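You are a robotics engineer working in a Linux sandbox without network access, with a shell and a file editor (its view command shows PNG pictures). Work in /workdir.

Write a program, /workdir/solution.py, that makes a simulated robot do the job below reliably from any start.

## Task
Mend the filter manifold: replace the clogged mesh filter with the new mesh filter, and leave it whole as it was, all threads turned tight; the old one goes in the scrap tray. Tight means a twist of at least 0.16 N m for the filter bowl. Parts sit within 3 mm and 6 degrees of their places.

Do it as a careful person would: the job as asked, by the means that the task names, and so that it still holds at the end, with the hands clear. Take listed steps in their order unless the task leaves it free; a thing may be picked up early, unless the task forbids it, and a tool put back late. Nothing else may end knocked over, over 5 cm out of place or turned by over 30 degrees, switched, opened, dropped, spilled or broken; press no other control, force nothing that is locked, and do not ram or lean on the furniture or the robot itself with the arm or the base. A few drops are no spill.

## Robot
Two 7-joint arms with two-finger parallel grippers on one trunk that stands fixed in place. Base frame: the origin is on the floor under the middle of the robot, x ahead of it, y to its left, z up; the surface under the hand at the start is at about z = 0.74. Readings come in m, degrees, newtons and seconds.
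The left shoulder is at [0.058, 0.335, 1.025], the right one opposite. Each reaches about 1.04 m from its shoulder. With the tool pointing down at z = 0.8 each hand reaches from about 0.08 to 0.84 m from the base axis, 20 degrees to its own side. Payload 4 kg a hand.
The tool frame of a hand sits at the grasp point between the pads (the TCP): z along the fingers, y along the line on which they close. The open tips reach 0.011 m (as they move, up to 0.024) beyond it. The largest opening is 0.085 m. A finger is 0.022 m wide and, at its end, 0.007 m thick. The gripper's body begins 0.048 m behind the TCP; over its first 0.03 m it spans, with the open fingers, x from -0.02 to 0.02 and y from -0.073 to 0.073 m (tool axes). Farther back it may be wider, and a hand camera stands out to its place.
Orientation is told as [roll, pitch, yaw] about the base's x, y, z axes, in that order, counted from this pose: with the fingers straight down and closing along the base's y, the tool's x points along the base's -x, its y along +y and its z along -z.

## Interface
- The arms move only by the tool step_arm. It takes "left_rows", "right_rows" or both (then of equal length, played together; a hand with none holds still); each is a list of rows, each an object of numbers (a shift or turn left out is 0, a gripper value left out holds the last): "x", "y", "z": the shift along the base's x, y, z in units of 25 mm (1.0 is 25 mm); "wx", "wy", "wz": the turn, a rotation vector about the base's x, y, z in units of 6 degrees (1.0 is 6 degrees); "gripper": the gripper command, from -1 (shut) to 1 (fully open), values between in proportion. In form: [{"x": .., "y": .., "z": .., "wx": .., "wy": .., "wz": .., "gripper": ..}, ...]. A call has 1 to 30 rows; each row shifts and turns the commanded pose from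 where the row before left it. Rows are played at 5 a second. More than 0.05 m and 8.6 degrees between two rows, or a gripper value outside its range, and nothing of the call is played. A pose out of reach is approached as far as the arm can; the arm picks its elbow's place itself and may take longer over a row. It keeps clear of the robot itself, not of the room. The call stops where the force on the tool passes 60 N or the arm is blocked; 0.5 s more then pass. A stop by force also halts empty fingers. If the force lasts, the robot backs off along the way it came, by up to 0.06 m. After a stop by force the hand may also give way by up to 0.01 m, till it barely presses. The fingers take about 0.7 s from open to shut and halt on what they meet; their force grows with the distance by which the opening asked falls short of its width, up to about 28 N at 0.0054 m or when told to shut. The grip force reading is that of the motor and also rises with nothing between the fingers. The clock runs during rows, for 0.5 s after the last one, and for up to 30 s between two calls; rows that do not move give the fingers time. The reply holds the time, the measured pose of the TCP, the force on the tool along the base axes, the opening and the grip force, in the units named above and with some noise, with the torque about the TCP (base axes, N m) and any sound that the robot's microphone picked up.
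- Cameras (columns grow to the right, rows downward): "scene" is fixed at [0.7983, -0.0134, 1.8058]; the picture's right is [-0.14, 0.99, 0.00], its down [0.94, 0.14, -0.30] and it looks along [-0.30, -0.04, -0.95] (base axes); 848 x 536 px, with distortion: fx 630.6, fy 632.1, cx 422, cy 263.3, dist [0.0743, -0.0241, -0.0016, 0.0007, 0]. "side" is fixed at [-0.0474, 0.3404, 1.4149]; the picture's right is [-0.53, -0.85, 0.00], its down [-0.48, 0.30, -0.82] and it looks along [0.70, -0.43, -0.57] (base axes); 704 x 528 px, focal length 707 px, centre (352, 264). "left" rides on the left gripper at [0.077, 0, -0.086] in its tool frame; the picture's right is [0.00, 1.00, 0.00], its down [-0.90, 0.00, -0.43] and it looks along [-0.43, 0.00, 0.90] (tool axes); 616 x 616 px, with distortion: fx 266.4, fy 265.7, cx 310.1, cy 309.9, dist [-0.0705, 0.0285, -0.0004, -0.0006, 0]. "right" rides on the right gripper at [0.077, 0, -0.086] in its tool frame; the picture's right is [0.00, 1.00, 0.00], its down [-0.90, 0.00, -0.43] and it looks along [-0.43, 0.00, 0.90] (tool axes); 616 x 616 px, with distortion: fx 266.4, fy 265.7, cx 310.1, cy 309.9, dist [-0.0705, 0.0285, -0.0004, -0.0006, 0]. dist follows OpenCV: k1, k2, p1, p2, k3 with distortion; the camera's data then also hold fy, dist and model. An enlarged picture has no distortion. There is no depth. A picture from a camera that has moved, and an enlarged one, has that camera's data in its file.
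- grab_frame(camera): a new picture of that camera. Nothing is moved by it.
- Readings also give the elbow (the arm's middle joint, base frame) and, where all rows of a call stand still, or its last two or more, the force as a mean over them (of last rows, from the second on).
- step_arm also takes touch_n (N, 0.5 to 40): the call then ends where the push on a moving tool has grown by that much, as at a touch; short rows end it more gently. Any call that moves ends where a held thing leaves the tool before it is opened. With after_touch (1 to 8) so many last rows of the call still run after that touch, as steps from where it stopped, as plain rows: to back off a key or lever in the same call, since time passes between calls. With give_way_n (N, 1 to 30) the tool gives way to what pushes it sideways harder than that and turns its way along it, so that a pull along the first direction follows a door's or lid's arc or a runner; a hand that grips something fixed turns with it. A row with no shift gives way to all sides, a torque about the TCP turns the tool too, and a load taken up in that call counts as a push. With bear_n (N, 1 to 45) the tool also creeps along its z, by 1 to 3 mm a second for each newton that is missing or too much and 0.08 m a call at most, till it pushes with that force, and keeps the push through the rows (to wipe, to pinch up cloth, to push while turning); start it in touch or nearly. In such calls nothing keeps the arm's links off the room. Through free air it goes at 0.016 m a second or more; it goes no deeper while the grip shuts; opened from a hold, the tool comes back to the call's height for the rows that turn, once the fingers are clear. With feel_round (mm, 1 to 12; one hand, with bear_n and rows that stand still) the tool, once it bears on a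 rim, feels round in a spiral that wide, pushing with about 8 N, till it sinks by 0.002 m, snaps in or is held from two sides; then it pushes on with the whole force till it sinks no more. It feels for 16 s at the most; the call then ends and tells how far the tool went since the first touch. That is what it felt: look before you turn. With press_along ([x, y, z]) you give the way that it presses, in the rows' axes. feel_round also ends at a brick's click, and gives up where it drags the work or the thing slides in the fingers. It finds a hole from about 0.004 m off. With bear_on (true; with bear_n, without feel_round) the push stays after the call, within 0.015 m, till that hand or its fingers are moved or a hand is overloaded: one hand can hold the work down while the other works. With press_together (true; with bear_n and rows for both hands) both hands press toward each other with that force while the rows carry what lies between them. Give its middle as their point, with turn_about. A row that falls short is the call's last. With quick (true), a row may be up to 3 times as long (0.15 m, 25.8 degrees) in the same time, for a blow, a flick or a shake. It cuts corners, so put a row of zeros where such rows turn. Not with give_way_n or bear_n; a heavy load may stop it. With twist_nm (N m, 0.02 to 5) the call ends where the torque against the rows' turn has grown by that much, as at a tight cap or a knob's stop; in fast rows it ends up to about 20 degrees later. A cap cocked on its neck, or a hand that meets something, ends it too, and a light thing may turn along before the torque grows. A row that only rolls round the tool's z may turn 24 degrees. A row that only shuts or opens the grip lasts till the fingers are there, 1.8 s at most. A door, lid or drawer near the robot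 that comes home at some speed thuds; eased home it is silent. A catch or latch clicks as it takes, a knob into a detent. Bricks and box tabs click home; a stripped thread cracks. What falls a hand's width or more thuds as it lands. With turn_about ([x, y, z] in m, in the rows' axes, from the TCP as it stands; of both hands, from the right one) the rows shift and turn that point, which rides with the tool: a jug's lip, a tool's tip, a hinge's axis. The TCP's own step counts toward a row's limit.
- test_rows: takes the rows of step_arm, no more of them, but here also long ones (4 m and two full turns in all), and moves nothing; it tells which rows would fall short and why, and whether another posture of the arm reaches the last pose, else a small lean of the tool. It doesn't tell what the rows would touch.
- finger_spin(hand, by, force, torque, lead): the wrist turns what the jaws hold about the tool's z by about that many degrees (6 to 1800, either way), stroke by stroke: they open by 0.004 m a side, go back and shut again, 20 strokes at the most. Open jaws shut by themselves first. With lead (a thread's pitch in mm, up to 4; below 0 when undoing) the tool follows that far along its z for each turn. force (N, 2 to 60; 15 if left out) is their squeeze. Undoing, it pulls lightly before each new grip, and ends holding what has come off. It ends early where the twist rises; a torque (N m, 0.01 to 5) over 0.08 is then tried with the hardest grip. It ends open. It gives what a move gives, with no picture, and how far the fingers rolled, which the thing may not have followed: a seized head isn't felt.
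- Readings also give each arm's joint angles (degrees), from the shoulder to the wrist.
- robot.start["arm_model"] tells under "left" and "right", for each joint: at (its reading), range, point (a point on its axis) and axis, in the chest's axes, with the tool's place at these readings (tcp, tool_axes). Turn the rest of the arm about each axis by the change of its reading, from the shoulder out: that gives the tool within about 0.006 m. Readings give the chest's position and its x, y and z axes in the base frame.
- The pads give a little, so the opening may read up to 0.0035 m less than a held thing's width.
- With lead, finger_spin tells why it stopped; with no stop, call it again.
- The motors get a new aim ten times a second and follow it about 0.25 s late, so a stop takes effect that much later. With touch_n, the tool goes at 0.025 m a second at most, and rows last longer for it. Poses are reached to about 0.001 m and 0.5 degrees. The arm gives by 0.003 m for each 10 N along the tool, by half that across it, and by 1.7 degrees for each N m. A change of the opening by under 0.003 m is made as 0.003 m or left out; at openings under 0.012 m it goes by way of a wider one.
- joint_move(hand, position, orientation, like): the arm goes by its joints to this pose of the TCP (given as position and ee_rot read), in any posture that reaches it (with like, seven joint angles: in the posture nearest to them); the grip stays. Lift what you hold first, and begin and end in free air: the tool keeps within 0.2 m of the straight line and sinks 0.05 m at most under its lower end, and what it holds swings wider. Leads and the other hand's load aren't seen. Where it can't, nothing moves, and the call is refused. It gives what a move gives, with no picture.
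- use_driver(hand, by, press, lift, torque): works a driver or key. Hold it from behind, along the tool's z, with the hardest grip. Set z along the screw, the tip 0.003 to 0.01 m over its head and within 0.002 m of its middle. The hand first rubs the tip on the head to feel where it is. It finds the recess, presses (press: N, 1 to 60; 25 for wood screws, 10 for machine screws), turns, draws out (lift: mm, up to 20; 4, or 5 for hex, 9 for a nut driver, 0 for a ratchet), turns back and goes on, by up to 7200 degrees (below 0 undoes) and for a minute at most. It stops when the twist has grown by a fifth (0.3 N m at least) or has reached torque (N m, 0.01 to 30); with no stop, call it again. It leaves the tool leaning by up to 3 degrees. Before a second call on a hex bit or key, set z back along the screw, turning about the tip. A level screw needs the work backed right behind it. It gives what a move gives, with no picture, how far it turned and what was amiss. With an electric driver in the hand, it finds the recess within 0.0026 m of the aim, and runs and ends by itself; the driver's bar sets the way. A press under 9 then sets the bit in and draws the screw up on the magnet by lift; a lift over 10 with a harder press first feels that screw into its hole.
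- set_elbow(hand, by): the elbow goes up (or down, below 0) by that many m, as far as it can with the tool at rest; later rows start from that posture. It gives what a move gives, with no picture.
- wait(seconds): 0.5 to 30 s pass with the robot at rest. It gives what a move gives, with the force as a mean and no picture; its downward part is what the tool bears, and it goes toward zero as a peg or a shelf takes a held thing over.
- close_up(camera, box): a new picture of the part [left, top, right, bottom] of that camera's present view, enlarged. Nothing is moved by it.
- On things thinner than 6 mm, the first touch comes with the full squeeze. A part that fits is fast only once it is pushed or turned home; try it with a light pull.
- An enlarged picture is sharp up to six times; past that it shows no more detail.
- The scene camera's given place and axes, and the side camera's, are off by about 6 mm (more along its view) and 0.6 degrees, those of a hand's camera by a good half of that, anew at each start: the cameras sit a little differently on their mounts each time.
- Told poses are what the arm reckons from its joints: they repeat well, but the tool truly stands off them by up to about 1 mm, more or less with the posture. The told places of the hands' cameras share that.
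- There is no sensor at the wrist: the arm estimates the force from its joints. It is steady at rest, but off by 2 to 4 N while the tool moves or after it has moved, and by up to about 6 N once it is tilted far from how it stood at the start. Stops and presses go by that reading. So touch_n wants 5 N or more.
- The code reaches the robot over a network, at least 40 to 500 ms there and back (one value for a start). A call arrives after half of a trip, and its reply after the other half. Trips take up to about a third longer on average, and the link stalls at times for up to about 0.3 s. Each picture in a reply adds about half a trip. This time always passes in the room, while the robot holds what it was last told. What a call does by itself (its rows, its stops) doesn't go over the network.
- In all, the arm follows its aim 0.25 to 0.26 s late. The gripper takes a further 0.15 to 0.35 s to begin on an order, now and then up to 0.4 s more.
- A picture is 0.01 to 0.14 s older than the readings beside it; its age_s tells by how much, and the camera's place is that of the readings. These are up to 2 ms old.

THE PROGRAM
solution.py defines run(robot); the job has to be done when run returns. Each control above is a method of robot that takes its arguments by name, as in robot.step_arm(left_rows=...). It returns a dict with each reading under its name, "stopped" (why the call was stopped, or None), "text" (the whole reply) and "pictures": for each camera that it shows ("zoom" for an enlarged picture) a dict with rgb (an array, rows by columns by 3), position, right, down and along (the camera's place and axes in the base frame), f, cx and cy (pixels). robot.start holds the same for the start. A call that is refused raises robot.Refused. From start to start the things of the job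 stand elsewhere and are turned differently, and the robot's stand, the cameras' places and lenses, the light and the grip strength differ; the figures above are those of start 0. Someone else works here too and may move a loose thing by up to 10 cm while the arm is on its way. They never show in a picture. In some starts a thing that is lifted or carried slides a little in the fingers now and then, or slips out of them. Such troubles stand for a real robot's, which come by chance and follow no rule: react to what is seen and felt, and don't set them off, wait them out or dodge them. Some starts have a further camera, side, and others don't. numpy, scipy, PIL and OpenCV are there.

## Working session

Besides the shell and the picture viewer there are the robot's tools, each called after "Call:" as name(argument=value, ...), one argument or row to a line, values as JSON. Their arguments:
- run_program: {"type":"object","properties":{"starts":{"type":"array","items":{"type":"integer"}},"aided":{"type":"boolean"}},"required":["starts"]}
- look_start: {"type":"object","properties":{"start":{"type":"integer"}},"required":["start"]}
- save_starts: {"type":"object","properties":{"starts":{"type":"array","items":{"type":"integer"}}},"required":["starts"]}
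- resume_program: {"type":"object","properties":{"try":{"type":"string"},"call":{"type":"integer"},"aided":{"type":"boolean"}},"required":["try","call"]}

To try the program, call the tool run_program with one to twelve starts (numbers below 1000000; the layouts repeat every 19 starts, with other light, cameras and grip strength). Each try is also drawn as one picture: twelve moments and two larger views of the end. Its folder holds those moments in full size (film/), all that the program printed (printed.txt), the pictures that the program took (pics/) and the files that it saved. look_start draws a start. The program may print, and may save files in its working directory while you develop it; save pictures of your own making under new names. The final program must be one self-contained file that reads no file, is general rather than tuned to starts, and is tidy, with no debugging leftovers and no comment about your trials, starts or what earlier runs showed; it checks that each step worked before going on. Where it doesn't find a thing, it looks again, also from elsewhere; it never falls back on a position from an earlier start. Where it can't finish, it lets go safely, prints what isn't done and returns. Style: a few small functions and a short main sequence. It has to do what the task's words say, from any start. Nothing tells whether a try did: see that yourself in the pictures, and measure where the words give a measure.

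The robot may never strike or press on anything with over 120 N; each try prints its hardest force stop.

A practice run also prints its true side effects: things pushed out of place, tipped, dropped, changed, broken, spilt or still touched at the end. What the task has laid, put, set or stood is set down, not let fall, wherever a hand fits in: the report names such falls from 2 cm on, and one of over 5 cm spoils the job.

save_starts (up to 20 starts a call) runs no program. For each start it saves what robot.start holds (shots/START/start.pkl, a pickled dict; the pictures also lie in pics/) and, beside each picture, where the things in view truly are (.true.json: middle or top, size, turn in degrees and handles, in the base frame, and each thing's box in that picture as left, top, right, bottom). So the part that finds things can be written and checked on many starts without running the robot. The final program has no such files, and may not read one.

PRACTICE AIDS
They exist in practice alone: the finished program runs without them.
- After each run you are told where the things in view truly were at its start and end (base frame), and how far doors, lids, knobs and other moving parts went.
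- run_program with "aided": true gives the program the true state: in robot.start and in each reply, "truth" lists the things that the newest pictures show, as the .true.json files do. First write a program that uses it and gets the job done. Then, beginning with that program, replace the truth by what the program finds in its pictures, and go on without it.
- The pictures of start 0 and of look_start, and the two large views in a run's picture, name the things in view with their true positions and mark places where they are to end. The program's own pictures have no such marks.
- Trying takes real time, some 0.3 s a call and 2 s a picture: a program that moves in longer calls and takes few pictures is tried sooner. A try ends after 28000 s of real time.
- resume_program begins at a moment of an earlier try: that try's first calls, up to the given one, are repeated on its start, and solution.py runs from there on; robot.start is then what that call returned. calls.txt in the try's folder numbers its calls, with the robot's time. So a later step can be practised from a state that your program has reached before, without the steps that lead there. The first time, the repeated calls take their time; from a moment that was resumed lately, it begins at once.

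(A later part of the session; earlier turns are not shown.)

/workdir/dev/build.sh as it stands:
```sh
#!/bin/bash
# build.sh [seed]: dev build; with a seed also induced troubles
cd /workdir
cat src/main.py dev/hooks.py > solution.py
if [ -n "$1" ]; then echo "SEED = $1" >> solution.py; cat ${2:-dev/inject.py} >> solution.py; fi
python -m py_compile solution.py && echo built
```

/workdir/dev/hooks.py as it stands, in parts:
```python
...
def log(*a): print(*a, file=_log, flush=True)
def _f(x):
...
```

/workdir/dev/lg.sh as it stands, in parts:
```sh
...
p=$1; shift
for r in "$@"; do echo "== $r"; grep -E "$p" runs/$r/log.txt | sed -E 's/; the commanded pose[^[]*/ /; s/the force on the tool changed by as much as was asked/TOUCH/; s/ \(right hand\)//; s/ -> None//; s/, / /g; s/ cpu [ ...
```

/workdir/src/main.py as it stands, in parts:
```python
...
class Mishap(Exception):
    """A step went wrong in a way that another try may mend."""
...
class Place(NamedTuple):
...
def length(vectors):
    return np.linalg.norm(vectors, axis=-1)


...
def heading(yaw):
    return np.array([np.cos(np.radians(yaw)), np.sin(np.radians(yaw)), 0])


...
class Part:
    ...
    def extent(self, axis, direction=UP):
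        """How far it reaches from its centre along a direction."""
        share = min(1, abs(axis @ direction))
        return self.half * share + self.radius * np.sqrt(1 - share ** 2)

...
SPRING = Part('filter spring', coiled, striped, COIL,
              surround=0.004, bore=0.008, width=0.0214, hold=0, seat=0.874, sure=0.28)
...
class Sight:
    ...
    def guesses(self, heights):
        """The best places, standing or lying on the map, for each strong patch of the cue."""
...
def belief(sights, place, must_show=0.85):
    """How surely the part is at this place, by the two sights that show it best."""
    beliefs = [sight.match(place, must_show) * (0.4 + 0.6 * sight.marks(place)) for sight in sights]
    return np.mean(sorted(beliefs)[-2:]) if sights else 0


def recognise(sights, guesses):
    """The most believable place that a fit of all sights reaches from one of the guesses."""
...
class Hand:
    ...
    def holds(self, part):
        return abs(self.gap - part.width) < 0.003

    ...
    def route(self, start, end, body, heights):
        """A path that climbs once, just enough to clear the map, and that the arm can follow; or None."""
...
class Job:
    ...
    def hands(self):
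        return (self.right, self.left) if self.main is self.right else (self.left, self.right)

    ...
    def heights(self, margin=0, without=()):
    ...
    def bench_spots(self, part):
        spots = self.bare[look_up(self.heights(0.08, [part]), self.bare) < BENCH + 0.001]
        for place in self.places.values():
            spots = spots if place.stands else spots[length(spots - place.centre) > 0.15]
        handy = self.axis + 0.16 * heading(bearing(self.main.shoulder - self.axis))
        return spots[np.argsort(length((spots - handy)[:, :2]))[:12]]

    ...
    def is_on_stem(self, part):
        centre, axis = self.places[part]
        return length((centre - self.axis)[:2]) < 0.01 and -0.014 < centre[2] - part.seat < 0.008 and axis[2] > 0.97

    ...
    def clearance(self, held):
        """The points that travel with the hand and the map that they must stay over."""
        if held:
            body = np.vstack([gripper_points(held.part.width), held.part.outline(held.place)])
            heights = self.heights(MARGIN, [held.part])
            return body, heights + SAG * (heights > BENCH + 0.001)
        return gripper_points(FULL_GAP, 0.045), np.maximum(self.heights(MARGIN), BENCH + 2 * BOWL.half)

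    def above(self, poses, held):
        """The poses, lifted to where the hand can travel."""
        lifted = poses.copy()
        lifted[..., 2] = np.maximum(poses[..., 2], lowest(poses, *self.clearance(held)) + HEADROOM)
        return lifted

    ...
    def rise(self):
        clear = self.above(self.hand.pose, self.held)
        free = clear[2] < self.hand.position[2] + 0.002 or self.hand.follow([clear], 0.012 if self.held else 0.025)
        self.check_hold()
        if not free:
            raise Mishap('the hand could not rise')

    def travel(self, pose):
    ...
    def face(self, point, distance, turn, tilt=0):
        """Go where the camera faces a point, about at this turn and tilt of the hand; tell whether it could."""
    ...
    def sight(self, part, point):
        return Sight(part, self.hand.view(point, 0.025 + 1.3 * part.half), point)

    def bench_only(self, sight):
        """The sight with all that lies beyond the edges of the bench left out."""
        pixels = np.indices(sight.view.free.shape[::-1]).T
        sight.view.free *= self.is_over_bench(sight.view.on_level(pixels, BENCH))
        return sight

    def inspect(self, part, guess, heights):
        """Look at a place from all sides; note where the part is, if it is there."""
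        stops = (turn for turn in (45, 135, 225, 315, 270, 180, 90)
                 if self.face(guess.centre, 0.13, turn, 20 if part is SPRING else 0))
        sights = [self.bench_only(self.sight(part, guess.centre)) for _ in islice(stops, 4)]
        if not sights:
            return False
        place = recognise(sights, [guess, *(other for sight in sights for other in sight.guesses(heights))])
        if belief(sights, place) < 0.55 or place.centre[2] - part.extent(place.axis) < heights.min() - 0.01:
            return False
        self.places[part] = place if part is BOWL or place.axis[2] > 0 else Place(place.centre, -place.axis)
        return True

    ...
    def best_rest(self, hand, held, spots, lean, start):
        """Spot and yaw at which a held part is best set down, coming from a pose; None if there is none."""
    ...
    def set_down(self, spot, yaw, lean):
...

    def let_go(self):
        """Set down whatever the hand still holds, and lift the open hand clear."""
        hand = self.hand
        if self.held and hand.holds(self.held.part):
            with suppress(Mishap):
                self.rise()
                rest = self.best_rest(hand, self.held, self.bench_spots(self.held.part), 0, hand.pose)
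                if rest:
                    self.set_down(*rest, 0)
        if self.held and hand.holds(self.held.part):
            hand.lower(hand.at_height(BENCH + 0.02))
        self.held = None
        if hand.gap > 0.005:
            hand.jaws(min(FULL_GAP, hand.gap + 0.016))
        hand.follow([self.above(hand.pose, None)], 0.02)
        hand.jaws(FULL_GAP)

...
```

View /workdir/runs/025_start129/film.png

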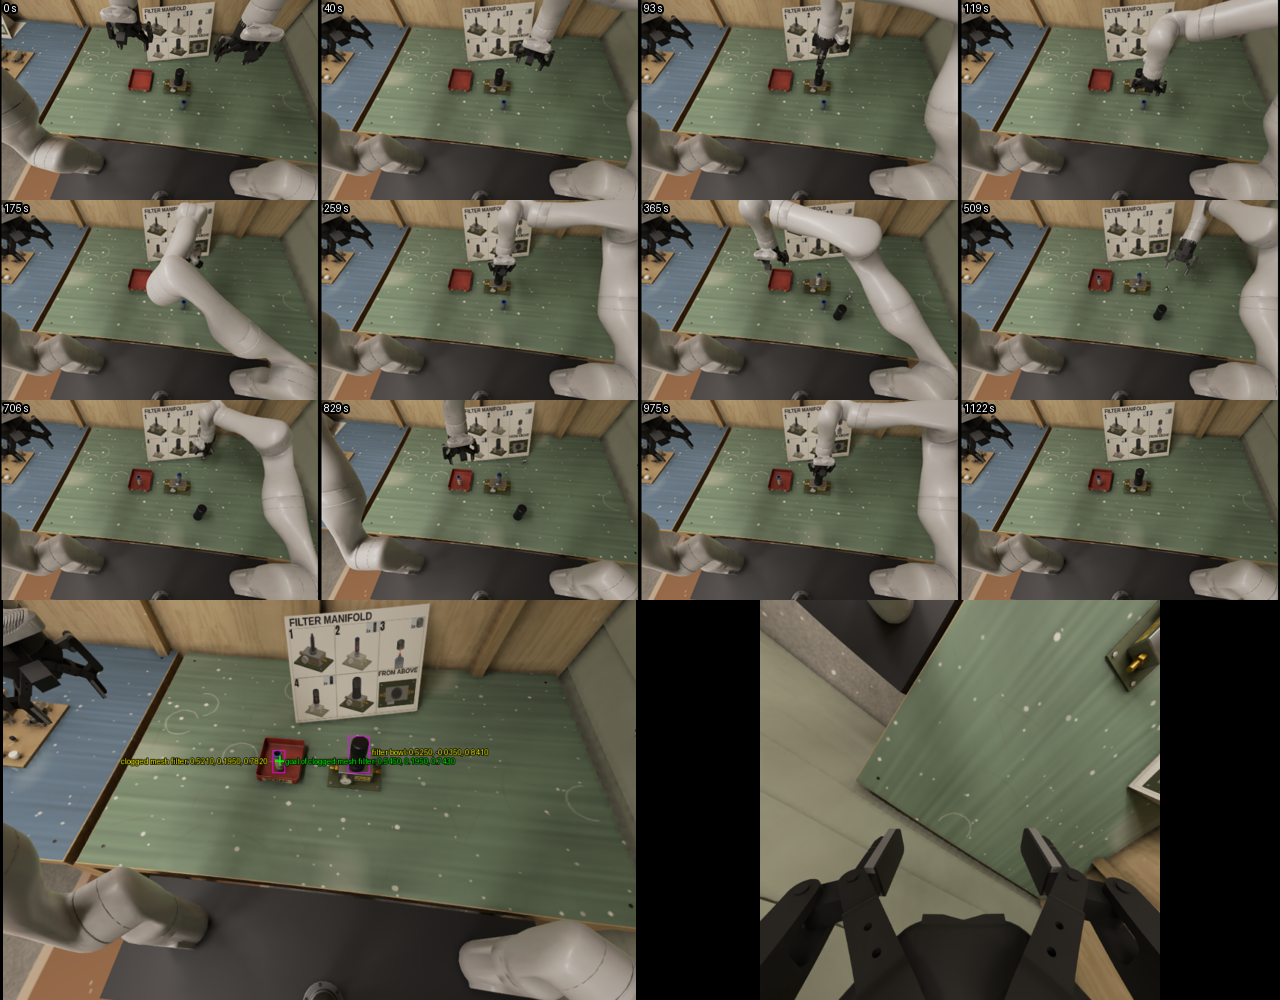

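```bash
cd /workdir && python - <<'E'
import re,glob
n=0
for p in sorted(glob.glob('runs/0[12]*/log.txt')):
    if p<'runs/013': continue
    for l in open(p):
        m=re.search(r'recognise.*belief ([\d.]+) (\[.*\]) err \[(.*?)\] tilt (\d+)/(\S+) yaw',l)
        if m and float(m[1])>=0.55:
            n+=1; e=max(abs(float(x)) for x in m[3].split()); a,b=float(m[4]),float(m[5])
            if e>3.5 or abs(min(a,180-a)-min(b,180-b))>12: print(p[5:-8],l.strip()[:200])
print(n)
E
echo; grep -l "no way to get\|did not get there\|could not rise" runs/0[12]*/log.txt | tr '\n' ' '; echo; grep -h "lower \[[^]]* \.76 " runs/0[12]*/log.txt | cut -c1-150
```

```text
013_start32 recognise #27 P([.2012 -.0735 .8083]|[-.43 .74 .52]) belief 0.67 [(0.62, 0.09), (0.6, 1.0), (0.73, 1.0), (0.79, 0.42)] err [-405.8   42.5   44.3] tilt 58/91 yaw 120/-140.0
013_start32 recognise #114 P([.1676 -.2444 .8023]|[-.04 .21 -.98]) belief 0.81 [(0.79, 1.0), (0.82, 1.0), (0.79, 1.0)] err [-439.4 -118.4   38.3] tilt 167/91 yaw 100/-144.0
013_start34 recognise #33 P([.1647 -.1298 .8703]|[-.17 .7 .69]) belief 0.70 [(0.19, 0.8), (0.71, 0.05), (0.77, 0.74), (0.75, 1.0)] err [ -25.3 -512.8  107.3] tilt 46/91 yaw 104/-48.0
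013_start38 recognise #52 P([.1879 -.0261 .8375]|[-.4 -.19 .9]) belief 0.64 [(0.56, 1.0), (0.7, 1.0), (0.8, 0.06), (0.57, 1.0)] err [ 91.9 478.9 813.5] tilt 26/91 yaw -155/-115.0
013_start41 recognise #9 P([.269 -.1298 .8094]|[-.53 -.08 .84]) belief 0.67 [(0.62, 0.66), (0.58, 1.0), (0.72, 0.0), (0.76, 1.0)] err [-406.   -94.8  -31.6] tilt 33/0 yaw -172/-90.0
013_start42 recognise #22 P([.1475 -.2047 .7708]|[.05 .77 -.63]) belief 0.79 [(0.78, 0.0), (0.79, 1.0), (0.74, 0.71), (0.79, 1.0)] err [-90.5  72.3   7.8] tilt 129/91 yaw 86/52.0
014_start34 recognise #22 P([.2062 -.0868 .7584]|[.92 .31 .24]) belief 0.76 [(0.76, 1.0), (0.76, 1.0), (0.74, 1.0), (0.7, 1.0)] err [ 1.2 -5.8 -4.6] tilt 76/91 yaw 18/-76.0
014_start34 recognise #26 P([.2048 -.0838 .7664]|[.97 .24 -.07]) belief 0.82 [(0.85, 1.0), (0.78, 1.0), (0.73, 1.0), (0.71, 1.0)] err [-0.2 -3.8  3.4] tilt 94/91 yaw 14/-77.0
014_start42 recognise #73 P([.8794 -.2175 .7382]|[-.99 .05 -.14]) belief 0.69 [(0.57, 0.94), (0.65, 0.9), (0.69, 1.0), (0.69, 1.0)] err [719.4 132.5 -24.8] tilt 98/91 yaw 177/35.0
014_start42 recognise #77 P([.8813 -.2156 .7376]|[-1.000 -.04 .]) belief 0.64 [(0.09, 1.0), (0.7, 1.0), (0.35, 0.46), (0.57, 1.0)] err [721.3 135.4 -25.4] tilt 90/91 yaw -178/35.0
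014_start42 recognise #86 P([.8853 -.2147 .7342]|[-1.000 -.02 -.09]) belief 0.61 [(0.75, 0.7), (0.69, 0.79), (0.71, 0.72), (0.69, 0.53)] err [725.3 136.3 -28.8] tilt 95/91 yaw -179/35.0
014_start42 recognise #131 P([.8704 -.2133 .7309]|[-.97 .05 -.25]) belief 0.64 [(0.33, 0.79), (0.66, 1.0), (0.58, 1.0), (0.62, 1.0)] err [709.4 139.7 -32.1] tilt 105/91 yaw 177/35.0
014_start47 recognise #128 P([.7999 -.3108 .7232]|[-.53 .23 -.81]) belief 0.55 [(0.55, 1.0), (0.43, 0.27), (0.15, 0.23), (0.55, 1.0)] err [558.9 162.2 699.2] tilt 145/91 yaw 156/125.0
014_start47 recognise #170 P([.7876 -.3145 .7368]|[-.97 .16 -.19]) belief 0.57 [(0.51, 1.0), (0.62, 0.68), (0.67, 0.91), (0.61, 0.72)] err [546.6 158.5 712.8] tilt 101/91 yaw 170/125.0
025_start129 recognise #35 P([.5329 -.2126 .751]|[-.94 .33 .]) belief 0.61 [(0.93, 1.0), (0.0, 0.38), (0.19, 1.0), (0.3, 1.0)] err [0.9 0.4 1. ] tilt 90/0 yaw 161/-120.0
365

runs/011_start20/log.txt runs/011_start21/log.txt runs/011_start24/log.txt runs/011_start25/log.txt runs/013_start42/log.txt runs/014_start42/log.txt runs/014_start46/log.txt runs/014_start47/log.txt runs/020_start88/log.txt runs/025_start129/log.txt 
  261/604 lower [.6244 -.0422 .76 -106 6] -> 0.158 [.6234 -.0418 .918 -106 6] gap 0.0436 F[0.5, 0.2, -1.3] j[18, 59, -38, 41, 34, 91, 32] cpu 0.0
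  347/805 lower [.6238 -.0444 .76 -106 6] -> 0.1593 [.6227 -.0439 .9193 -106 6] gap 0.0436 F[1.1, 1.0, 0.4] j[18, 59, -35, 41, 32, 91, 33] cpu 0.0
  425/989 lower [.6239 -.0435 .76 -106 6] -> 0.1569 [.623 -.0432 .9169 -106 6] gap 0.0436 F[-3.8, -0.5, -3.0] j[20, 58, -30, 41, 29, 91, 35] cpu 0.0
  464/1076 lower [.6239 -.0435 .76 -106 6] -> 0.1571 [.6227 -.0429 .9171 -106 6] gap 0.0436 F[-1.2, 0.2, -1.6] j[20, 58, -28, 42, 27, 90, 34] cpu 0.0
  502/1160 lower [.6241 -.0429 .76 -106 6] -> 0.1575 [.6233 -.0425 .9175 -106 6] gap 0.0436 F[0.1, 0.6, -0.2] j[21, 58, -27, 41, 26, 90, 36] cpu 0.0
  542/1245 lower [.6238 -.0435 .76 -106 6] -> 0.1586 [.623 -.0429 .9186 -106 6] gap 0.0436 F[-1.6, -0.7, -2.6] j[21, 57, -26, 41, 25, 90, 36] cpu 0.0
  580/1325 lower [.6241 -.0431 .76 -106 7] -> 0.1566 [.6232 -.0426 .9166 -106 7] gap 0.0436 F[-1.2, 0.2, -1.1] j[22, 58, -23, 40, 23, 90, 37] cpu 0.0
  621/1413 lower [.6241 -.0437 .76 -106 7] -> 0.1569 [.623 -.0431 .9169 -106 7] gap 0.0436 F[-1.7, 2.0, -0.2] j[22, 57, -21, 41, 21, 90, 38] cpu 0.0
  659/1503 lower [.6239 -.044 .76 -106 7] -> 0.1578 [.6224 -.0433 .9178 -106 7] gap 0.0436 F[-1.5, -0.3, -1.1] j[23, 57, -19, 40, 20, 90, 38] cpu 0.0
  757/1639 lower [.4769 -.2071 .76 75 -81] -> 0.0178 [.4772 -.2089 .7778 75 -81] gap 0.0472 F[-0.3, 0.7, -0.5] j[-5, 118, -96, 74, 40, 38, 82] cpu 0.0
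  278/580 lower [.565 .0155 .76 -.2716 -13] -> 0.1475 [.5649 .0153 .9075 -.264 -13] gap 0.0435 F[-0.9, -0.3, -0.1] j[19, 66, -54, 36, 38, 100, 132] cp
  740/1204 lower [.3752 -.1257 .76 120 -.5] -> 0.0852 [.3762 -.125 .8452 120 -.5] gap 0.0449 F[0.6, -0.6, -0.6] j[41, 26, 11, 116, -7, 38, -86] cpu 0.
  538/756 lower [.5096 -.0309 .76 165 -50] -> 0.1457 [.5102 -.0307 .9057 165 -50] gap 0.0215 F[-0.4, 0.0, 1.7] j[82, 40, 35, 111, 59, 30, -123] cpu 0.
```

```bash
cd /workdir && python - <<'E'
p='src/main.py'; s=open(p).read()
def rep(a,b):
    global s
    assert s.count(a)==1,a; s=s.replace(a,b)
rep('''        """Look at a place from all sides; note where the part is, if it is there."""
        stops = (turn for turn in (45, 135, 225, 315, 270, 180, 90)
                 if self.face(guess.centre, 0.13, turn, 20 if part is SPRING else 0))
        sights = [self.bench_only(self.sight(part, guess.centre)) for _ in islice(stops, 4)]
        if not sights:
            return False
        place = recognise(sights, [guess, *(other for sight in sights for other in sight.guesses(heights))])
        if belief(sights, place) < 0.55 or place.centre[2] - part.extent(place.axis) < heights.min() - 0.01:
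            return False
''','''        """Look at a place from all sides, and once more if the part shows beside it; note where it is, if seen."""
        for _ in range(2):
            stops = (turn for turn in (45, 135, 225, 315, 270, 180, 90)
                     if self.face(guess.centre, 0.13, turn, 20 if part is SPRING else 0))
            sights = [self.bench_only(self.sight(part, guess.centre)) for _ in islice(stops, 4)]
            if not sights:
                return False
            place = recognise(sights, [guess, *(other for sight in sights for other in sight.guesses(heights))])
            if belief(sights, place) < 0.55 or place.centre[2] - part.extent(place.axis) < heights.min() - 0.01:
                return False
            if length(place.centre - guess.centre) < max(0.02, part.half):
                break
            guess = place
''')
rep('''    def let_go(self):
        """Set down whatever the hand still holds, and lift the open hand clear."""
        hand = self.hand
        if self.held and hand.holds(self.held.part):
            with suppress(Mishap):
                self.rise()
                rest = self.best_rest(hand, self.held, self.bench_spots(self.held.part), 0, hand.pose)
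                if rest:
                    self.set_down(*rest, 0)
''','''    def put_away(self):
        """Stand or lay the held part on the bench; if the arm can do neither, just bring it over a free spot."""
        hand, spots = self.hand, self.bench_spots(self.held.part)
        self.rise()
        for lean in (0, 90, -90):
            rest = self.best_rest(hand, self.held, spots, lean, hand.pose)
            if rest:
                self.set_down(*rest, lean)
                return
        for spot in spots:
            pose = self.above(np.r_[spot, hand.pose[3:]], self.held)
            if hand.route(hand.pose, pose, *self.clearance(self.held)) is not None:
                self.travel(pose)
                return

    def let_go(self):
        """Set down whatever the hand still holds, and lift the open hand clear."""
        hand = self.hand
        if self.held and hand.holds(self.held.part):
            with suppress(Mishap):
                self.put_away()
''')
open(p,'w').write(s)
E
awk 'length>120' src/main.py | wc -l; cp src/main.py src/main_v18.py; cat dev/inject.py; cat dev/left.py
```

```text
0


# ======== practice-only troubles, to exercise the recovery
_I = dict(budget=None, drops=0, rng=None)
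P_DROP, MAX_DROPS, P_OFF, P_MOVED, P_RAKE = 0.35, 2, 0.1, 0.03, 0.0
def _rng():
    if _I['rng'] is None: _I['rng'] = np.random.default_rng(int(abs(_S['job'].hands[0].robot.start['right_position'][0]) * 1e4) + SEED)
    return _I['rng']
_pick = Job.pick
def _pick2(self, part, plan):
    _pick(self, part, plan)
    _I['budget'] = int(_rng().integers(8, 17)) if _rng().random() < (0.6 if part is OLD else 0.15 if part is BOWL else P_DROP) and _I['drops'] < MAX_DROPS else None
Job.pick = _pick2
def _inject(robot, k):
    j = _S['job']; key = j.hand.side + '_rows'
    if not j.held or _I['budget'] is None or len(k) > 1 or key not in k: return None
    rows = k[key]; n = _I['budget']
    if len(rows) <= n: _I['budget'] -= len(rows); return None
    _I['budget'] = None; _I['drops'] += 1
    r = robot.step_arm(**{key: rows[:n] + [dict(rows[n], gripper=2 * (j.held.part.width + 0.007) / FULL_GAP - 1)] + rows[n + 1:n + 3]})
    r = robot.step_arm(**{key: [{'gripper': -1}]}); r['stopped'] = 'INJECTED drop of ' + j.held.part.name
    t = [t for t in robot.grab_frame(camera='scene').get('truth', []) if t['name'] == j.held.part.name]
    log('DROP', j.held.part.name, t and (t[0]['centre'], t[0]['tilt'], t[0]['yaw']))
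    return r
_cg = Job.check_grip
def _cg2(self):
    _cg(self)
    if length((self.hand.position - self.axis)[:2]) < 0.03 and _rng().random() < P_OFF:
        d = heading(_rng().uniform(0, 360)) * _rng().uniform(0.0035, 0.006); log('OFFSET', _f(d))
        self.held = Hold(self.held.part, Place(self.held.place.centre + d @ self.hand.axes, self.held.place.axis))
Job.check_grip = _cg2
_ch = Job.choose
def _ch2(self, part, goal):
    if not self.is_on_stem(part) and _rng().random() < P_MOVED:
        d = heading(_rng().uniform(130, 300)) * _rng().uniform(0.02, 0.1); log('MOVED', part.name, _f(d))
        self.places[part] = Place(self.places[part].centre + d, self.places[part].axis)
    if not self.places[part].stands and part not in _I.setdefault('raked', set()):
        _I['raked'].add(part)
        if _rng().random() < P_RAKE and not goal.has(part) and self.choose_rake(part)[0]: log('FORCED no plan'); return None, None
    return _ch(self, part, goal)
Job.choose = _ch2

def _ch(self):
    x, y, _ = self.axis
    self.main = self.left if abs(x - .625) < .02 or (abs(x - .575) < .02 and abs(y + .035) > .02) else self.right
Job.choose_hands = _ch
```

```bash
cd /workdir && sed -i 's/< max(0.02, part.half):/< 0.02:/' src/main.py && cp src/main.py src/main_v18.py && cat > dev/inject2.py <<'E'


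# ======== practice-only troubles: parts not where they were, and set-downs given up with the part in the jaws
_I = dict(rng=None, aborts=0, ban=(), moved=0)
def _rng():
    if _I['rng'] is None: _I['rng'] = np.random.default_rng(int(abs(_S['job'].hands[0].robot.start['right_position'][0]) * 1e4) + SEED)
    return _I['rng']
_cg = Job.check_grip
def _cg2(self):
    _cg(self)
    if length((self.hand.position - self.axis)[:2]) < 0.03 and _I['aborts'] < 2 and _rng().random() < 0.45:
        _I['aborts'] += 1; raise Mishap('INJECTED abort')
Job.check_grip = _cg2
_pa = Job.put_away
def _pa2(self):
    _I['ban'] = [(), (0,), (0, 90, -90)][int(_rng().integers(3))]; log('BAN', _I['ban'])
    try: _pa(self)
    finally: _I['ban'] = ()
Job.put_away = _pa2
_br = Job.best_rest
def _br2(self, hand, held, spots, lean, start): return None if lean in _I['ban'] else _br(self, hand, held, spots, lean, start)
Job.best_rest = _br2
_ch = Job.choose
def _ch2(self, part, goal):
    if not self.is_on_stem(part) and _I['moved'] < 2 and _rng().random() < 0.3:
        _I['moved'] += 1
        d = heading(_rng().uniform(130, 300)) * _rng().uniform(0.03, 0.07); log('MOVED', part.name, _f(d))
        self.places[part] = Place(self.places[part].centre + d, self.places[part].axis)
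    return _ch(self, part, goal)
Job.choose = _ch2
E
dev/build.sh 7 dev/inject2.py
```

```text
built
```

Call:
run_program(
  starts=[137,138,139,140,141,142,143,144,145,146,147,148],
  aided=true,
)

```text
start 137: the program ran to its end; ended at 869 s after 418 calls; force stops 0; side effects: none; picture: runs/026_start137/film.png
truly, at the start (base frame, m): new mesh filter middle [0.459, -0.132, 0.778], turned 12.0 degrees; filter bowl middle [0.525, -0.085, 0.841], turned -90.0 degrees; scrap tray top [0.545, 0.145, 0.743], turned -90.0 degrees; scrap tray middle [0.545, 0.145, 0.755], turned -90.0 degrees
truly, at the end (base frame, m): new mesh filter middle [0.525, -0.085, 0.826], turned -7.0 degrees; filter bowl middle [0.525, -0.085, 0.841], turned -91.0 degrees; clogged mesh filter middle [0.547, 0.145, 0.782], turned -90.0 degrees; scrap tray top [0.545, 0.145, 0.743], turned -90.0 degrees
Trying again: INJECTED abort.
Trying again: the new mesh filter is not at its place.
Trying again: the filter bowl is not at its place.
Done: the new filter is in, the bowl is tight and the old filter is in the scrap tray.

start 138: the program ran to its end; ended at 792 s after 430 calls; force stops 0; side effects: none; picture: runs/026_start138/film.png
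truly, at the start (base frame, m): new mesh filter middle [0.683, -0.271, 0.778], turned -27.0 degrees; filter bowl middle [0.625, -0.035, 0.841], turned -90.0 degrees; scrap tray top [0.645, 0.195, 0.743], turned -90.0 degrees; scrap tray middle [0.645, 0.195, 0.755], turned -90.0 degrees
truly, at the end (base frame, m): new mesh filter middle [0.626, -0.034, 0.826], turned -27.0 degrees; filter bowl middle [0.625, -0.035, 0.841], turned -134.0 degrees; clogged mesh filter middle [0.62, 0.17, 0.782], turned -60.0 degrees; scrap tray top [0.645, 0.195, 0.743], turned -90.0 degrees
Trying again: the new mesh filter is not at its place.
Trying again: the new mesh filter is not at its place.
Trying again: INJECTED abort.
Done: the new filter is in, the bowl is tight and the old filter is in the scrap tray.

start 139: the program ran to its end; ended at 869 s after 494 calls; force stops 0; side effects: none; picture: runs/026_start139/film.png
truly, at the start (base frame, m): new mesh filter middle [0.812, -0.29, 0.778], turned 50.0 degrees; filter bowl middle [0.625, -0.035, 0.841], turned -90.0 degrees; scrap tray top [0.645, 0.195, 0.743], turned -90.0 degrees
truly, at the end (base frame, m): new mesh filter middle [0.626, -0.035, 0.826], turned 50.0 degrees; filter bowl middle [0.625, -0.035, 0.841], turned -134.0 degrees; clogged mesh filter middle [0.62, 0.17, 0.782], turned -60.0 degrees; scrap tray top [0.645, 0.195, 0.743], turned -90.0 degrees
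Trying again: INJECTED abort.
Trying again: the filter spring is not at its place.
Trying again: INJECTED abort.
Trying again: the filter bowl is not at its place.
Done: the new filter is in, the bowl is tight and the old filter is in the scrap tray.

start 140: the program ran to its end; ended at 746 s after 364 calls; force stops 0; side effects: none; picture: runs/026_start140/film.png
truly, at the start (base frame, m): new mesh filter middle [0.648, -0.253, 0.778], turned 30.0 degrees; filter bowl middle [0.575, -0.135, 0.841], turned -90.0 degrees; scrap tray top [0.595, 0.095, 0.743], turned -90.0 degrees; scrap tray middle [0.595, 0.095, 0.755], turned -90.0 degrees
truly, at the end (base frame, m): new mesh filter middle [0.576, -0.134, 0.826], turned 29.0 degrees; filter bowl middle [0.575, -0.135, 0.841], turned -84.0 degrees; clogged mesh filter middle [0.593, 0.096, 0.782], turned -90.0 degrees; scrap tray top [0.595, 0.095, 0.743], turned -90.0 degrees
Trying again: INJECTED abort.
Trying again: INJECTED abort.
Done: the new filter is in, the bowl is tight and the old filter is in the scrap tray.

start 141: the program ran to its end; ended at 970 s after 468 calls; force stops 0; side effects: none; picture: runs/026_start141/film.png
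truly, at the start (base frame, m): new mesh filter middle [0.634, -0.174, 0.778], turned 2.0 degrees; filter bowl middle [0.575, 0.015, 0.841], turned -90.0 degrees; scrap tray top [0.595, 0.245, 0.743], turned -90.0 degrees; scrap tray middle [0.595, 0.245, 0.755], turned -90.0 degrees; leaflet middle [0.822, 0.133, 0.873], turned -90.0 degrees
truly, at the end (base frame, m): new mesh filter middle [0.574, 0.015, 0.826], turned 2.0 degrees; filter bowl middle [0.575, 0.015, 0.841], turned -120.0 degrees; clogged mesh filter middle [0.57, 0.221, 0.782], turned -60.0 degrees; scrap tray top [0.595, 0.245, 0.743], turned -90.0 degrees
Trying again: the new mesh filter is not at its place.
Trying again: INJECTED abort.
Trying again: the filter bowl is not at its place.
Trying again: INJECTED abort.
Done: the new filter is in, the bowl is tight and the old filter is in the scrap tray.

start 142: the program ran to its end; ended at 752 s after 374 calls; force stops 0; side effects: none; picture: runs/026_start142/film.png
truly, at the start (base frame, m): new mesh filter middle [0.487, -0.078, 0.778], turned 74.0 degrees; filter bowl middle [0.525, 0.015, 0.841], turned -90.0 degrees; scrap tray top [0.545, 0.245, 0.743], turned -90.0 degrees; scrap tray middle [0.545, 0.245, 0.755], turned -90.0 degrees
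truly, at the end (base frame, m): new mesh filter middle [0.525, 0.015, 0.826], turned 89.0 degrees; filter bowl middle [0.525, 0.015, 0.841], turned -91.0 degrees; clogged mesh filter middle [0.546, 0.243, 0.782], turned -60.0 degrees; scrap tray top [0.545, 0.245, 0.743], turned -90.0 degrees
Trying again: the filter spring is not at its place.
Trying again: the filter bowl is not at its place.
Done: the new filter is in, the bowl is tight and the old filter is in the scrap tray.

start 143: the program ran to its end; ended at 836 s after 421 calls; force stops 0; side effects: none; picture: runs/026_start143/film.png
truly, at the start (base frame, m): new mesh filter middle [0.602, -0.118, 0.778], turned 69.0 degrees; filter bowl middle [0.675, -0.135, 0.841], turned -90.0 degrees; scrap tray top [0.695, 0.095, 0.743], turned -90.0 degrees; scrap tray middle [0.695, 0.095, 0.755], turned -90.0 degrees
truly, at the end (base frame, m): new mesh filter middle [0.676, -0.135, 0.826], turned 69.0 degrees; filter bowl middle [0.675, -0.135, 0.841], turned -131.0 degrees; clogged mesh filter middle [0.696, 0.071, 0.782], turned -75.0 degrees; scrap tray top [0.695, 0.095, 0.743], turned -90.0 degrees
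Trying again: the new mesh filter is not at its place.
Trying again: the filter bowl is not at its place.
Trying again: INJECTED abort.
Done: the new filter is in, the bowl is tight and the old filter is in the scrap tray.

start 144: the program ran to its end; ended at 837 s after 447 calls; force stops 0; side effects: none; picture: runs/026_start144/film.png
truly, at the start (base frame, m): new mesh filter middle [0.648, -0.151, 0.778], turned -133.0 degrees; filter bowl middle [0.575, -0.135, 0.841], turned -90.0 degrees; scrap tray top [0.595, 0.095, 0.743], turned -90.0 degrees; scrap tray middle [0.595, 0.095, 0.755], turned -90.0 degrees
truly, at the end (base frame, m): new mesh filter middle [0.575, -0.136, 0.826], turned -134.0 degrees; filter bowl middle [0.575, -0.135, 0.841], turned -77.0 degrees; clogged mesh filter middle [0.593, 0.096, 0.782], turned -80.0 degrees; scrap tray top [0.595, 0.095, 0.743], turned -90.0 degrees
Trying again: INJECTED abort.
Trying again: the filter spring is not at its place.
Trying again: the filter spring is not at its place.
Trying again: INJECTED abort.
Done: the new filter is in, the bowl is tight and the old filter is in the scrap tray.

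start 145: the program ran to its end; ended at 885 s after 470 calls; force stops 0; side effects: none; picture: runs/026_start145/film.png
truly, at the start (base frame, m): new mesh filter middle [0.693, -0.14, 0.778], turned 12.0 degrees; filter bowl middle [0.575, 0.065, 0.841], turned -90.0 degrees; scrap tray top [0.595, 0.295, 0.743], turned -90.0 degrees; scrap tray middle [0.595, 0.295, 0.755], turned -90.0 degrees
truly, at the end (base frame, m): new mesh filter middle [0.575, 0.066, 0.826], turned 13.0 degrees; filter bowl middle [0.575, 0.065, 0.841], turned -113.0 degrees; clogged mesh filter middle [0.572, 0.294, 0.782], turned -60.0 degrees; scrap tray top [0.595, 0.295, 0.743], turned -90.0 degrees
Trying again: the new mesh filter is not at its place.
Trying again: INJECTED abort.
Trying again: INJECTED abort.
Trying again: the filter spring is not at its place.
Done: the new filter is in, the bowl is tight and the old filter is in the scrap tray.

start 146: the program ran to its end; ended at 771 s after 376 calls; force stops 0; side effects: none; picture: runs/026_start146/film.png
truly, at the start (base frame, m): new mesh filter middle [0.529, -0.175, 0.778], turned -7.0 degrees; filter bowl middle [0.625, 0.015, 0.841], turned -90.0 degrees; scrap tray top [0.645, 0.245, 0.743], turned -90.0 degrees
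truly, at the end (base frame, m): new mesh filter middle [0.625, 0.015, 0.826], turned -8.0 degrees; filter bowl middle [0.625, 0.015, 0.841], turned -133.0 degrees; clogged mesh filter middle [0.645, 0.22, 0.782], turned -75.0 degrees; scrap tray top [0.645, 0.245, 0.743], turned -90.0 degrees
Trying again: the new mesh filter is not at its place.
Trying again: the filter spring is not at its place.
Done: the new filter is in, the bowl is tight and the old filter is in the scrap tray.

start 147: the program ran to its end; ended at 990 s after 460 calls; force stops 0; side effects: none; picture: runs/026_start147/film.png
truly, at the start (base frame, m): new mesh filter middle [0.534, -0.131, 0.778], turned -97.0 degrees; filter bowl middle [0.525, -0.035, 0.841], turned -90.0 degrees; scrap tray top [0.545, 0.195, 0.743], turned -90.0 degrees; scrap tray middle [0.545, 0.195, 0.755], turned -90.0 degrees
truly, at the end (base frame, m): new mesh filter middle [0.525, -0.036, 0.826], turned -90.0 degrees; filter bowl middle [0.525, -0.035, 0.841], turned -91.0 degrees; clogged mesh filter middle [0.522, 0.195, 0.782], turned -97.0 degrees; scrap tray top [0.545, 0.195, 0.743], turned -90.0 degrees
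Trying again: INJECTED abort.
Trying again: the new mesh filter is not at its place.
Trying again: the new mesh filter is not at its place.
Trying again: INJECTED abort.
Done: the new filter is in, the bowl is tight and the old filter is in the scrap tray.

start 148: the program ran to its end; ended at 929 s after 402 calls; force stops 0; side effects: none; picture: runs/026_start148/film.png
truly, at the start (base frame, m): new mesh filter middle [0.387, -0.07, 0.778], turned -49.0 degrees; filter bowl middle [0.525, -0.035, 0.841], turned -90.0 degrees; scrap tray top [0.545, 0.195, 0.743], turned -90.0 degrees; scrap tray middle [0.545, 0.195, 0.755], turned -90.0 degrees
truly, at the end (base frame, m): new mesh filter middle [0.525, -0.035, 0.826], turned -48.0 degrees; filter bowl middle [0.525, -0.035, 0.841], turned -103.0 degrees; clogged mesh filter middle [0.518, 0.195, 0.782], turned -90.0 degrees; scrap tray top [0.545, 0.195, 0.743], turned -90.0 degrees
Trying again: the new mesh filter is not at its place.
Trying again: INJECTED abort.
Trying again: the new mesh filter is not at its place.
Done: the new filter is in, the bowl is tight and the old filter is in the scrap tray.
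```

```bash
cd /workdir && cp src/main.py solution.py; cat > dev/recs.py <<'E'
import re,glob,sys
n=0
for p in sorted(glob.glob(f'runs/{sys.argv[1]}*/log.txt')):
    for l in open(p):
        m=re.search(r'recognise.*belief ([\d.]+) (\[.*\]) err \[(.*?)\] tilt (\d+)/(\S+) yaw',l)
        if m and float(m[1])>=0.55:
            n+=1; e=max(abs(float(x)) for x in m[3].split()); a,b=float(m[4]),float(m[5])
            if e>3.5 or abs(min(a,180-a)-min(b,180-b))>12: print(p[5:-8],l.strip()[:200])
print(n)
E
python dev/recs.py 026; for s in 137 138 139 140 141 143 144 145 147 148; do echo == $s; awk '/^BAN/{f=1} f&&/BAN|set_down|let_go|recognise|lower/{print} /recover/{f=0}' runs/026_start$s/log.txt | sed -E 's/ gap.*//; s/ cpu.*//' | cut -c1-170; done
```

```text
026_start137 recognise #9 P([.5272 -.0861 .8468]|[. . 1.000]) belief 0.82 [(0.8, 1.0), (0.78, 1.0), (0.82, 1.0), (0.83, 1.0)] err [ 2.2 -1.1  5.8] tilt 0/0 yaw 0/-90.0
026_start137 recognise #14 P([.461 -.1322 .7827]|[. . 1.000]) belief 0.87 [(0.8, 1.0), (0.86, 1.0), (0.87, 1.0), (0.83, 1.0)] err [ 2.  -0.2  4.7] tilt 0/0 yaw 0/12.0
026_start137 recognise #35 P([.3766 -.0266 .7829]|[. . 1.000]) belief 0.88 [(0.82, 1.0), (0.87, 1.0), (0.89, 1.0), (0.8, 1.0)] err [1.6 0.4 4.9] tilt 0/0 yaw 0/-3.0
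026_start137 recognise #42 P([.3772 -.0269 .7833]|[. . 1.000]) belief 0.88 [(0.88, 1.0), (0.89, 1.0), (0.87, 1.0), (0.84, 1.0)] err [2.2 0.1 5.3] tilt 0/0 yaw 0/-3.0
026_start137 recognise #46 P([.3767 -.0268 .7831]|[. . 1.000]) belief 0.88 [(0.84, 1.0), (0.87, 1.0), (0.89, 1.0), (0.84, 1.0)] err [1.7 0.2 5.1] tilt 0/0 yaw 0/-3.0
026_start137 recognise #59 P([.3466 -.1471 .7969]|[. . 1.000]) belief 0.88 [(0.85, 1.0), (0.84, 1.0), (0.66, 1.0), (0.9, 1.0)] err [ 1.6 -1.1  3.9] tilt 0/0 yaw 0/-93.0
026_start137 recognise #63 P([.3466 -.1471 .7974]|[. . 1.000]) belief 0.87 [(0.82, 1.0), (0.84, 1.0), (0.89, 1.0), (0.65, 1.0)] err [ 1.6 -1.1  4.4] tilt 0/0 yaw 0/-93.0
026_start137 recognise #72 P([.5268 -.0868 .846]|[. . 1.000]) belief 0.82 [(0.78, 1.0), (0.79, 1.0), (0.84, 1.0), (0.8, 1.0)] err [ 1.8 -1.8  5. ] tilt 0/0 yaw 0/-91.0
026_start141 recognise #60 P([.4247 -.076 .7881]|[. . 1.000]) belief 0.79 [(0.72, 1.0), (0.82, 1.0), (0.77, 1.0), (0.57, 1.0)] err [-0.3 -1.  -4.9] tilt 0/0 yaw 0/-119.0
026_start142 recognise #35 P([.4374 -.1666 .7511]|[.98 -.22 -.]) belief 0.72 [(0.9, 1.0), (0.36, 0.8), (0.54, 1.0), (0.7, 0.27)] err [ 1.4 -0.6  1.1] tilt 90/0 yaw -13/-91.0
95
== 137
BAN ()
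   359/544 lower [.3778 -.0269 .7952 330 -.1] -> 0.005634 [.3776 -.0264 .8008 -30 -.1]
  364/551 set_down [.3772 -.0261 .74] 330 0 -> None 
 367/554 let_go  -> None 
      recognise #35 P([.3766 -.0266 .7829]|[. . 1.000]) belief 0.88 [(0.82, 1.0), (0.87, 1.0), (0.89, 1.0), (0.8, 1.0)] err [1.6 0.4 4.9] tilt 0/0 yaw 0/-3.0
== 138
BAN ()
   556/837 lower [.4742 -.0955 .8255 105 -.2] -> -0.001192 [.4738 -.0958 .8243 105 -.6]
  560/844 set_down [.4742 -.0954 .74] 105 0 -> None 
 563/846 let_go  -> None 
      recognise #71 P([.4745 -.0966 .7925]|[. . 1.000]) belief 0.87 [(0.84, 1.0), (0.81, 1.0), (0.89, 1.0), (0.69, 1.0)] err [-1.5 -0.6 -0.5] tilt 0/0 yaw 0/-134.0
== 139
BAN ()
   395/607 lower [.3837 -.0341 .7962 345 20] -> 0.0008743 [.3843 -.0351 .7971 -15 21]
  400/614 set_down [.3855 -.0357 .74] 345 0 -> None 
 403/616 let_go  -> None 
      recognise #49 P([.3877 -.0357 .7794]|[. . 1.000]) belief 0.90 [(0.86, 1.0), (0.89, 1.0), (0.88, 1.0), (0.9, 1.0)] err [-0.3 -0.7  1.4] tilt 0/0 yaw 0/51.0
BAN (0,)
  572/858 lower [.4156 -.1855 .76 60 .2] -> 0.0074 [.4161 -.1846 .7674 60 .1]
 577/863 let_go  -> None 
      recognise #89 P([.4158 -.1846 .7505]|[. . 1.000]) belief 0.89 [(0.82, 1.0), (0.85, 1.0), (0.9, 1.0), (0.88, 1.0)] err [-0.2 -0.6  0.5] tilt 0/0 yaw 0/-90.0
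== 140
BAN ()
   394/593 lower [.4245 -.076 .7669 315 .1] -> -0.001608 [.4245 -.0757 .7653 -45 -.1]
  400/599 set_down [.4247 -.076 .74] 315 0 -> None 
 404/602 let_go  -> None 
      recognise #38 P([.4243 -.076 .7505]|[. . 1.000]) belief 0.89 [(0.85, 1.0), (0.86, 1.0), (0.89, 1.0), (0.89, 1.0)] err [-0.7 -1.   0.5] tilt 0/0 yaw 0/-90.0
BAN (0,)
  470/694 lower [.364 -.1053 .76 75 .] -> 0.0062 [.3644 -.105 .7662 75 .]
 475/700 let_go  -> None 
      recognise #48 P([.3644 -.1047 .7503]|[. . 1.000]) belief 0.89 [(0.8, 1.0), (0.85, 1.0), (0.88, 1.0), (0.89, 1.0)] err [-0.6 -0.7  0.3] tilt 0/0 yaw 0/-75.0
== 141
BAN ()
   492/708 lower [.4842 -.1657 .7663 75 -.1] -> -0.0007118 [.4852 -.1661 .7656 75 .]
  498/715 set_down [.4849 -.1654 .74] 75 0 -> None 
 502/719 let_go  -> None 
      recognise #51 P([.4846 -.1635 .7504]|[. . 1.000]) belief 0.89 [(0.86, 1.0), (0.83, 1.0), (0.89, 1.0), (0.88, 1.0)] err [-1.4  0.5  0.4] tilt 0/0 yaw 0/-60.0
BAN (0,)
  718/1003 lower [.425 -.0755 .76 -105 .3] -> 0.0641 [.4254 -.0753 .8241 -105 .3]
 722/1008 let_go  -> None 
      recognise #75 P([.4258 -.075 .7923]|[. . 1.000]) belief 0.87 [(0.74, 1.0), (0.83, 1.0), (0.9, 1.0), (0.57, 1.0)] err [-0.2  0.  -0.7] tilt 0/0 yaw 0/-120.0
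== 143
BAN ()
   588/882 lower [.5253 -.1951 .8243 240 .4] -> -5.916e-05 [.5247 -.1962 .8242 -120 .3]
  593/889 set_down [.5252 -.1952 .74] 240 0 -> None 
 596/892 let_go  -> None 
      recognise #65 P([.5253 -.1962 .793]|[. . 1.000]) belief 0.88 [(0.77, 1.0), (0.86, 1.0), (0.9, 1.0), (0.79, 1.0)] err [ 0.3 -0.2 -0. ] tilt 0/0 yaw 0/-132.0
== 144
BAN (0, 90, -90)
  331/508 lower [.3355 -.1344 .76 -45 .4] -> 0.0368 [.3358 -.1345 .7968 -45 .5]
 335/511 let_go  -> None 
      recognise #34 P([.3365 -.1348 .7797]|[. . 1.000]) belief 0.86 [(0.86, 1.0), (0.85, 1.0), (0.85, 1.0), (0.85, 1.0)] err [-0.5  1.2  1.7] tilt 0/0 yaw 0/-133.0
BAN ()
   580/853 lower [.4251 -.0744 .7685 60 -.3] -> -0.0001132 [.4253 -.0743 .7684 60 -.5]
  585/860 set_down [.4249 -.0746 .74] 60 0 -> None 
 588/862 let_go  -> None 
      recognise #69 P([.4247 -.0742 .7512]|[. . 1.000]) belief 0.88 [(0.85, 1.0), (0.84, 1.0), (0.88, 1.0), (0.88, 1.0)] err [-0.3  0.8  1.2] tilt 0/0 yaw 0/-90.0
== 145
BAN (0, 90, -90)
  421/669 lower [.3654 -.1153 .76 60 .1] -> 0.0368 [.3662 -.1149 .7968 60 .2]
 425/675 let_go  -> None 
      recognise #53 P([.3656 -.1157 .7792]|[. . 1.000]) belief 0.85 [(0.85, 1.0), (0.84, 1.0), (0.84, 1.0), (0.84, 1.0)] err [-0.4 -0.7  1.2] tilt 0/0 yaw 0/12.0
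BAN ()
   511/803 lower [.3652 -.116 .7967 75 .2] -> 0.0005617 [.3648 -.1163 .7973 75 .1]
  516/809 set_down [.365 -.1159 .74] 75 0 -> None 
 519/812 let_go  -> None 
      recognise #63 P([.3645 -.1166 .7791]|[. . 1.000]) belief 0.86 [(0.86, 1.0), (0.8, 1.0), (0.86, 1.0), (0.84, 1.0)] err [-0.5 -0.6  1.1] tilt 0/0 yaw 0/13.0
== 147
BAN (0,)
  376/582 lower [.4354 -.2167 .76 -60 -.2] -> 0.0369 [.4356 -.2159 .7969 -60 -.1]
 381/588 let_go  -> None 
      recognise #34 P([.4362 -.2157 .7788]|[. . 1.000]) belief 0.89 [(0.89, 1.0), (0.89, 1.0), (0.84, 1.0), (0.9, 1.0)] err [ 0.2 -0.7  0.8] tilt 0/0 yaw 0/-105.0
BAN (0,)
  686/995 lower [.3754 -.127 .76 120 -.1] -> 0.0636 [.3765 -.1261 .8236 120 -.1]
 690/999 let_go  -> None 
      recognise #71 P([.3772 -.127 .793]|[. . 1.000]) belief 0.90 [(0.89, 1.0), (0.82, 1.0), (0.78, 1.0), (0.91, 1.0)] err [ 0.2 -1.  -0. ] tilt 0/0 yaw 0/-90.0
      recognise #75 P([.3773 -.1271 .7928]|[. . 1.000]) belief 0.90 [(0.89, 1.0), (0.87, 1.0), (0.9, 1.0), (0.76, 1.0)] err [ 0.3 -1.1 -0.2] tilt 0/0 yaw 0/-90.0
== 148
BAN (0, 90, -90)
  495/690 lower [.3147 -.0363 .76 90 .] -> 0.0367 [.315 -.0364 .7967 90 .]
 501/695 let_go  -> None 
      recognise #46 P([.3141 -.0366 .7791]|[. . 1.000]) belief 0.86 [(0.86, 1.0), (0.85, 1.0), (0.83, 1.0), (0.87, 1.0)] err [-0.9 -0.6  1.1] tilt 0/0 yaw 0/-49.0
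```

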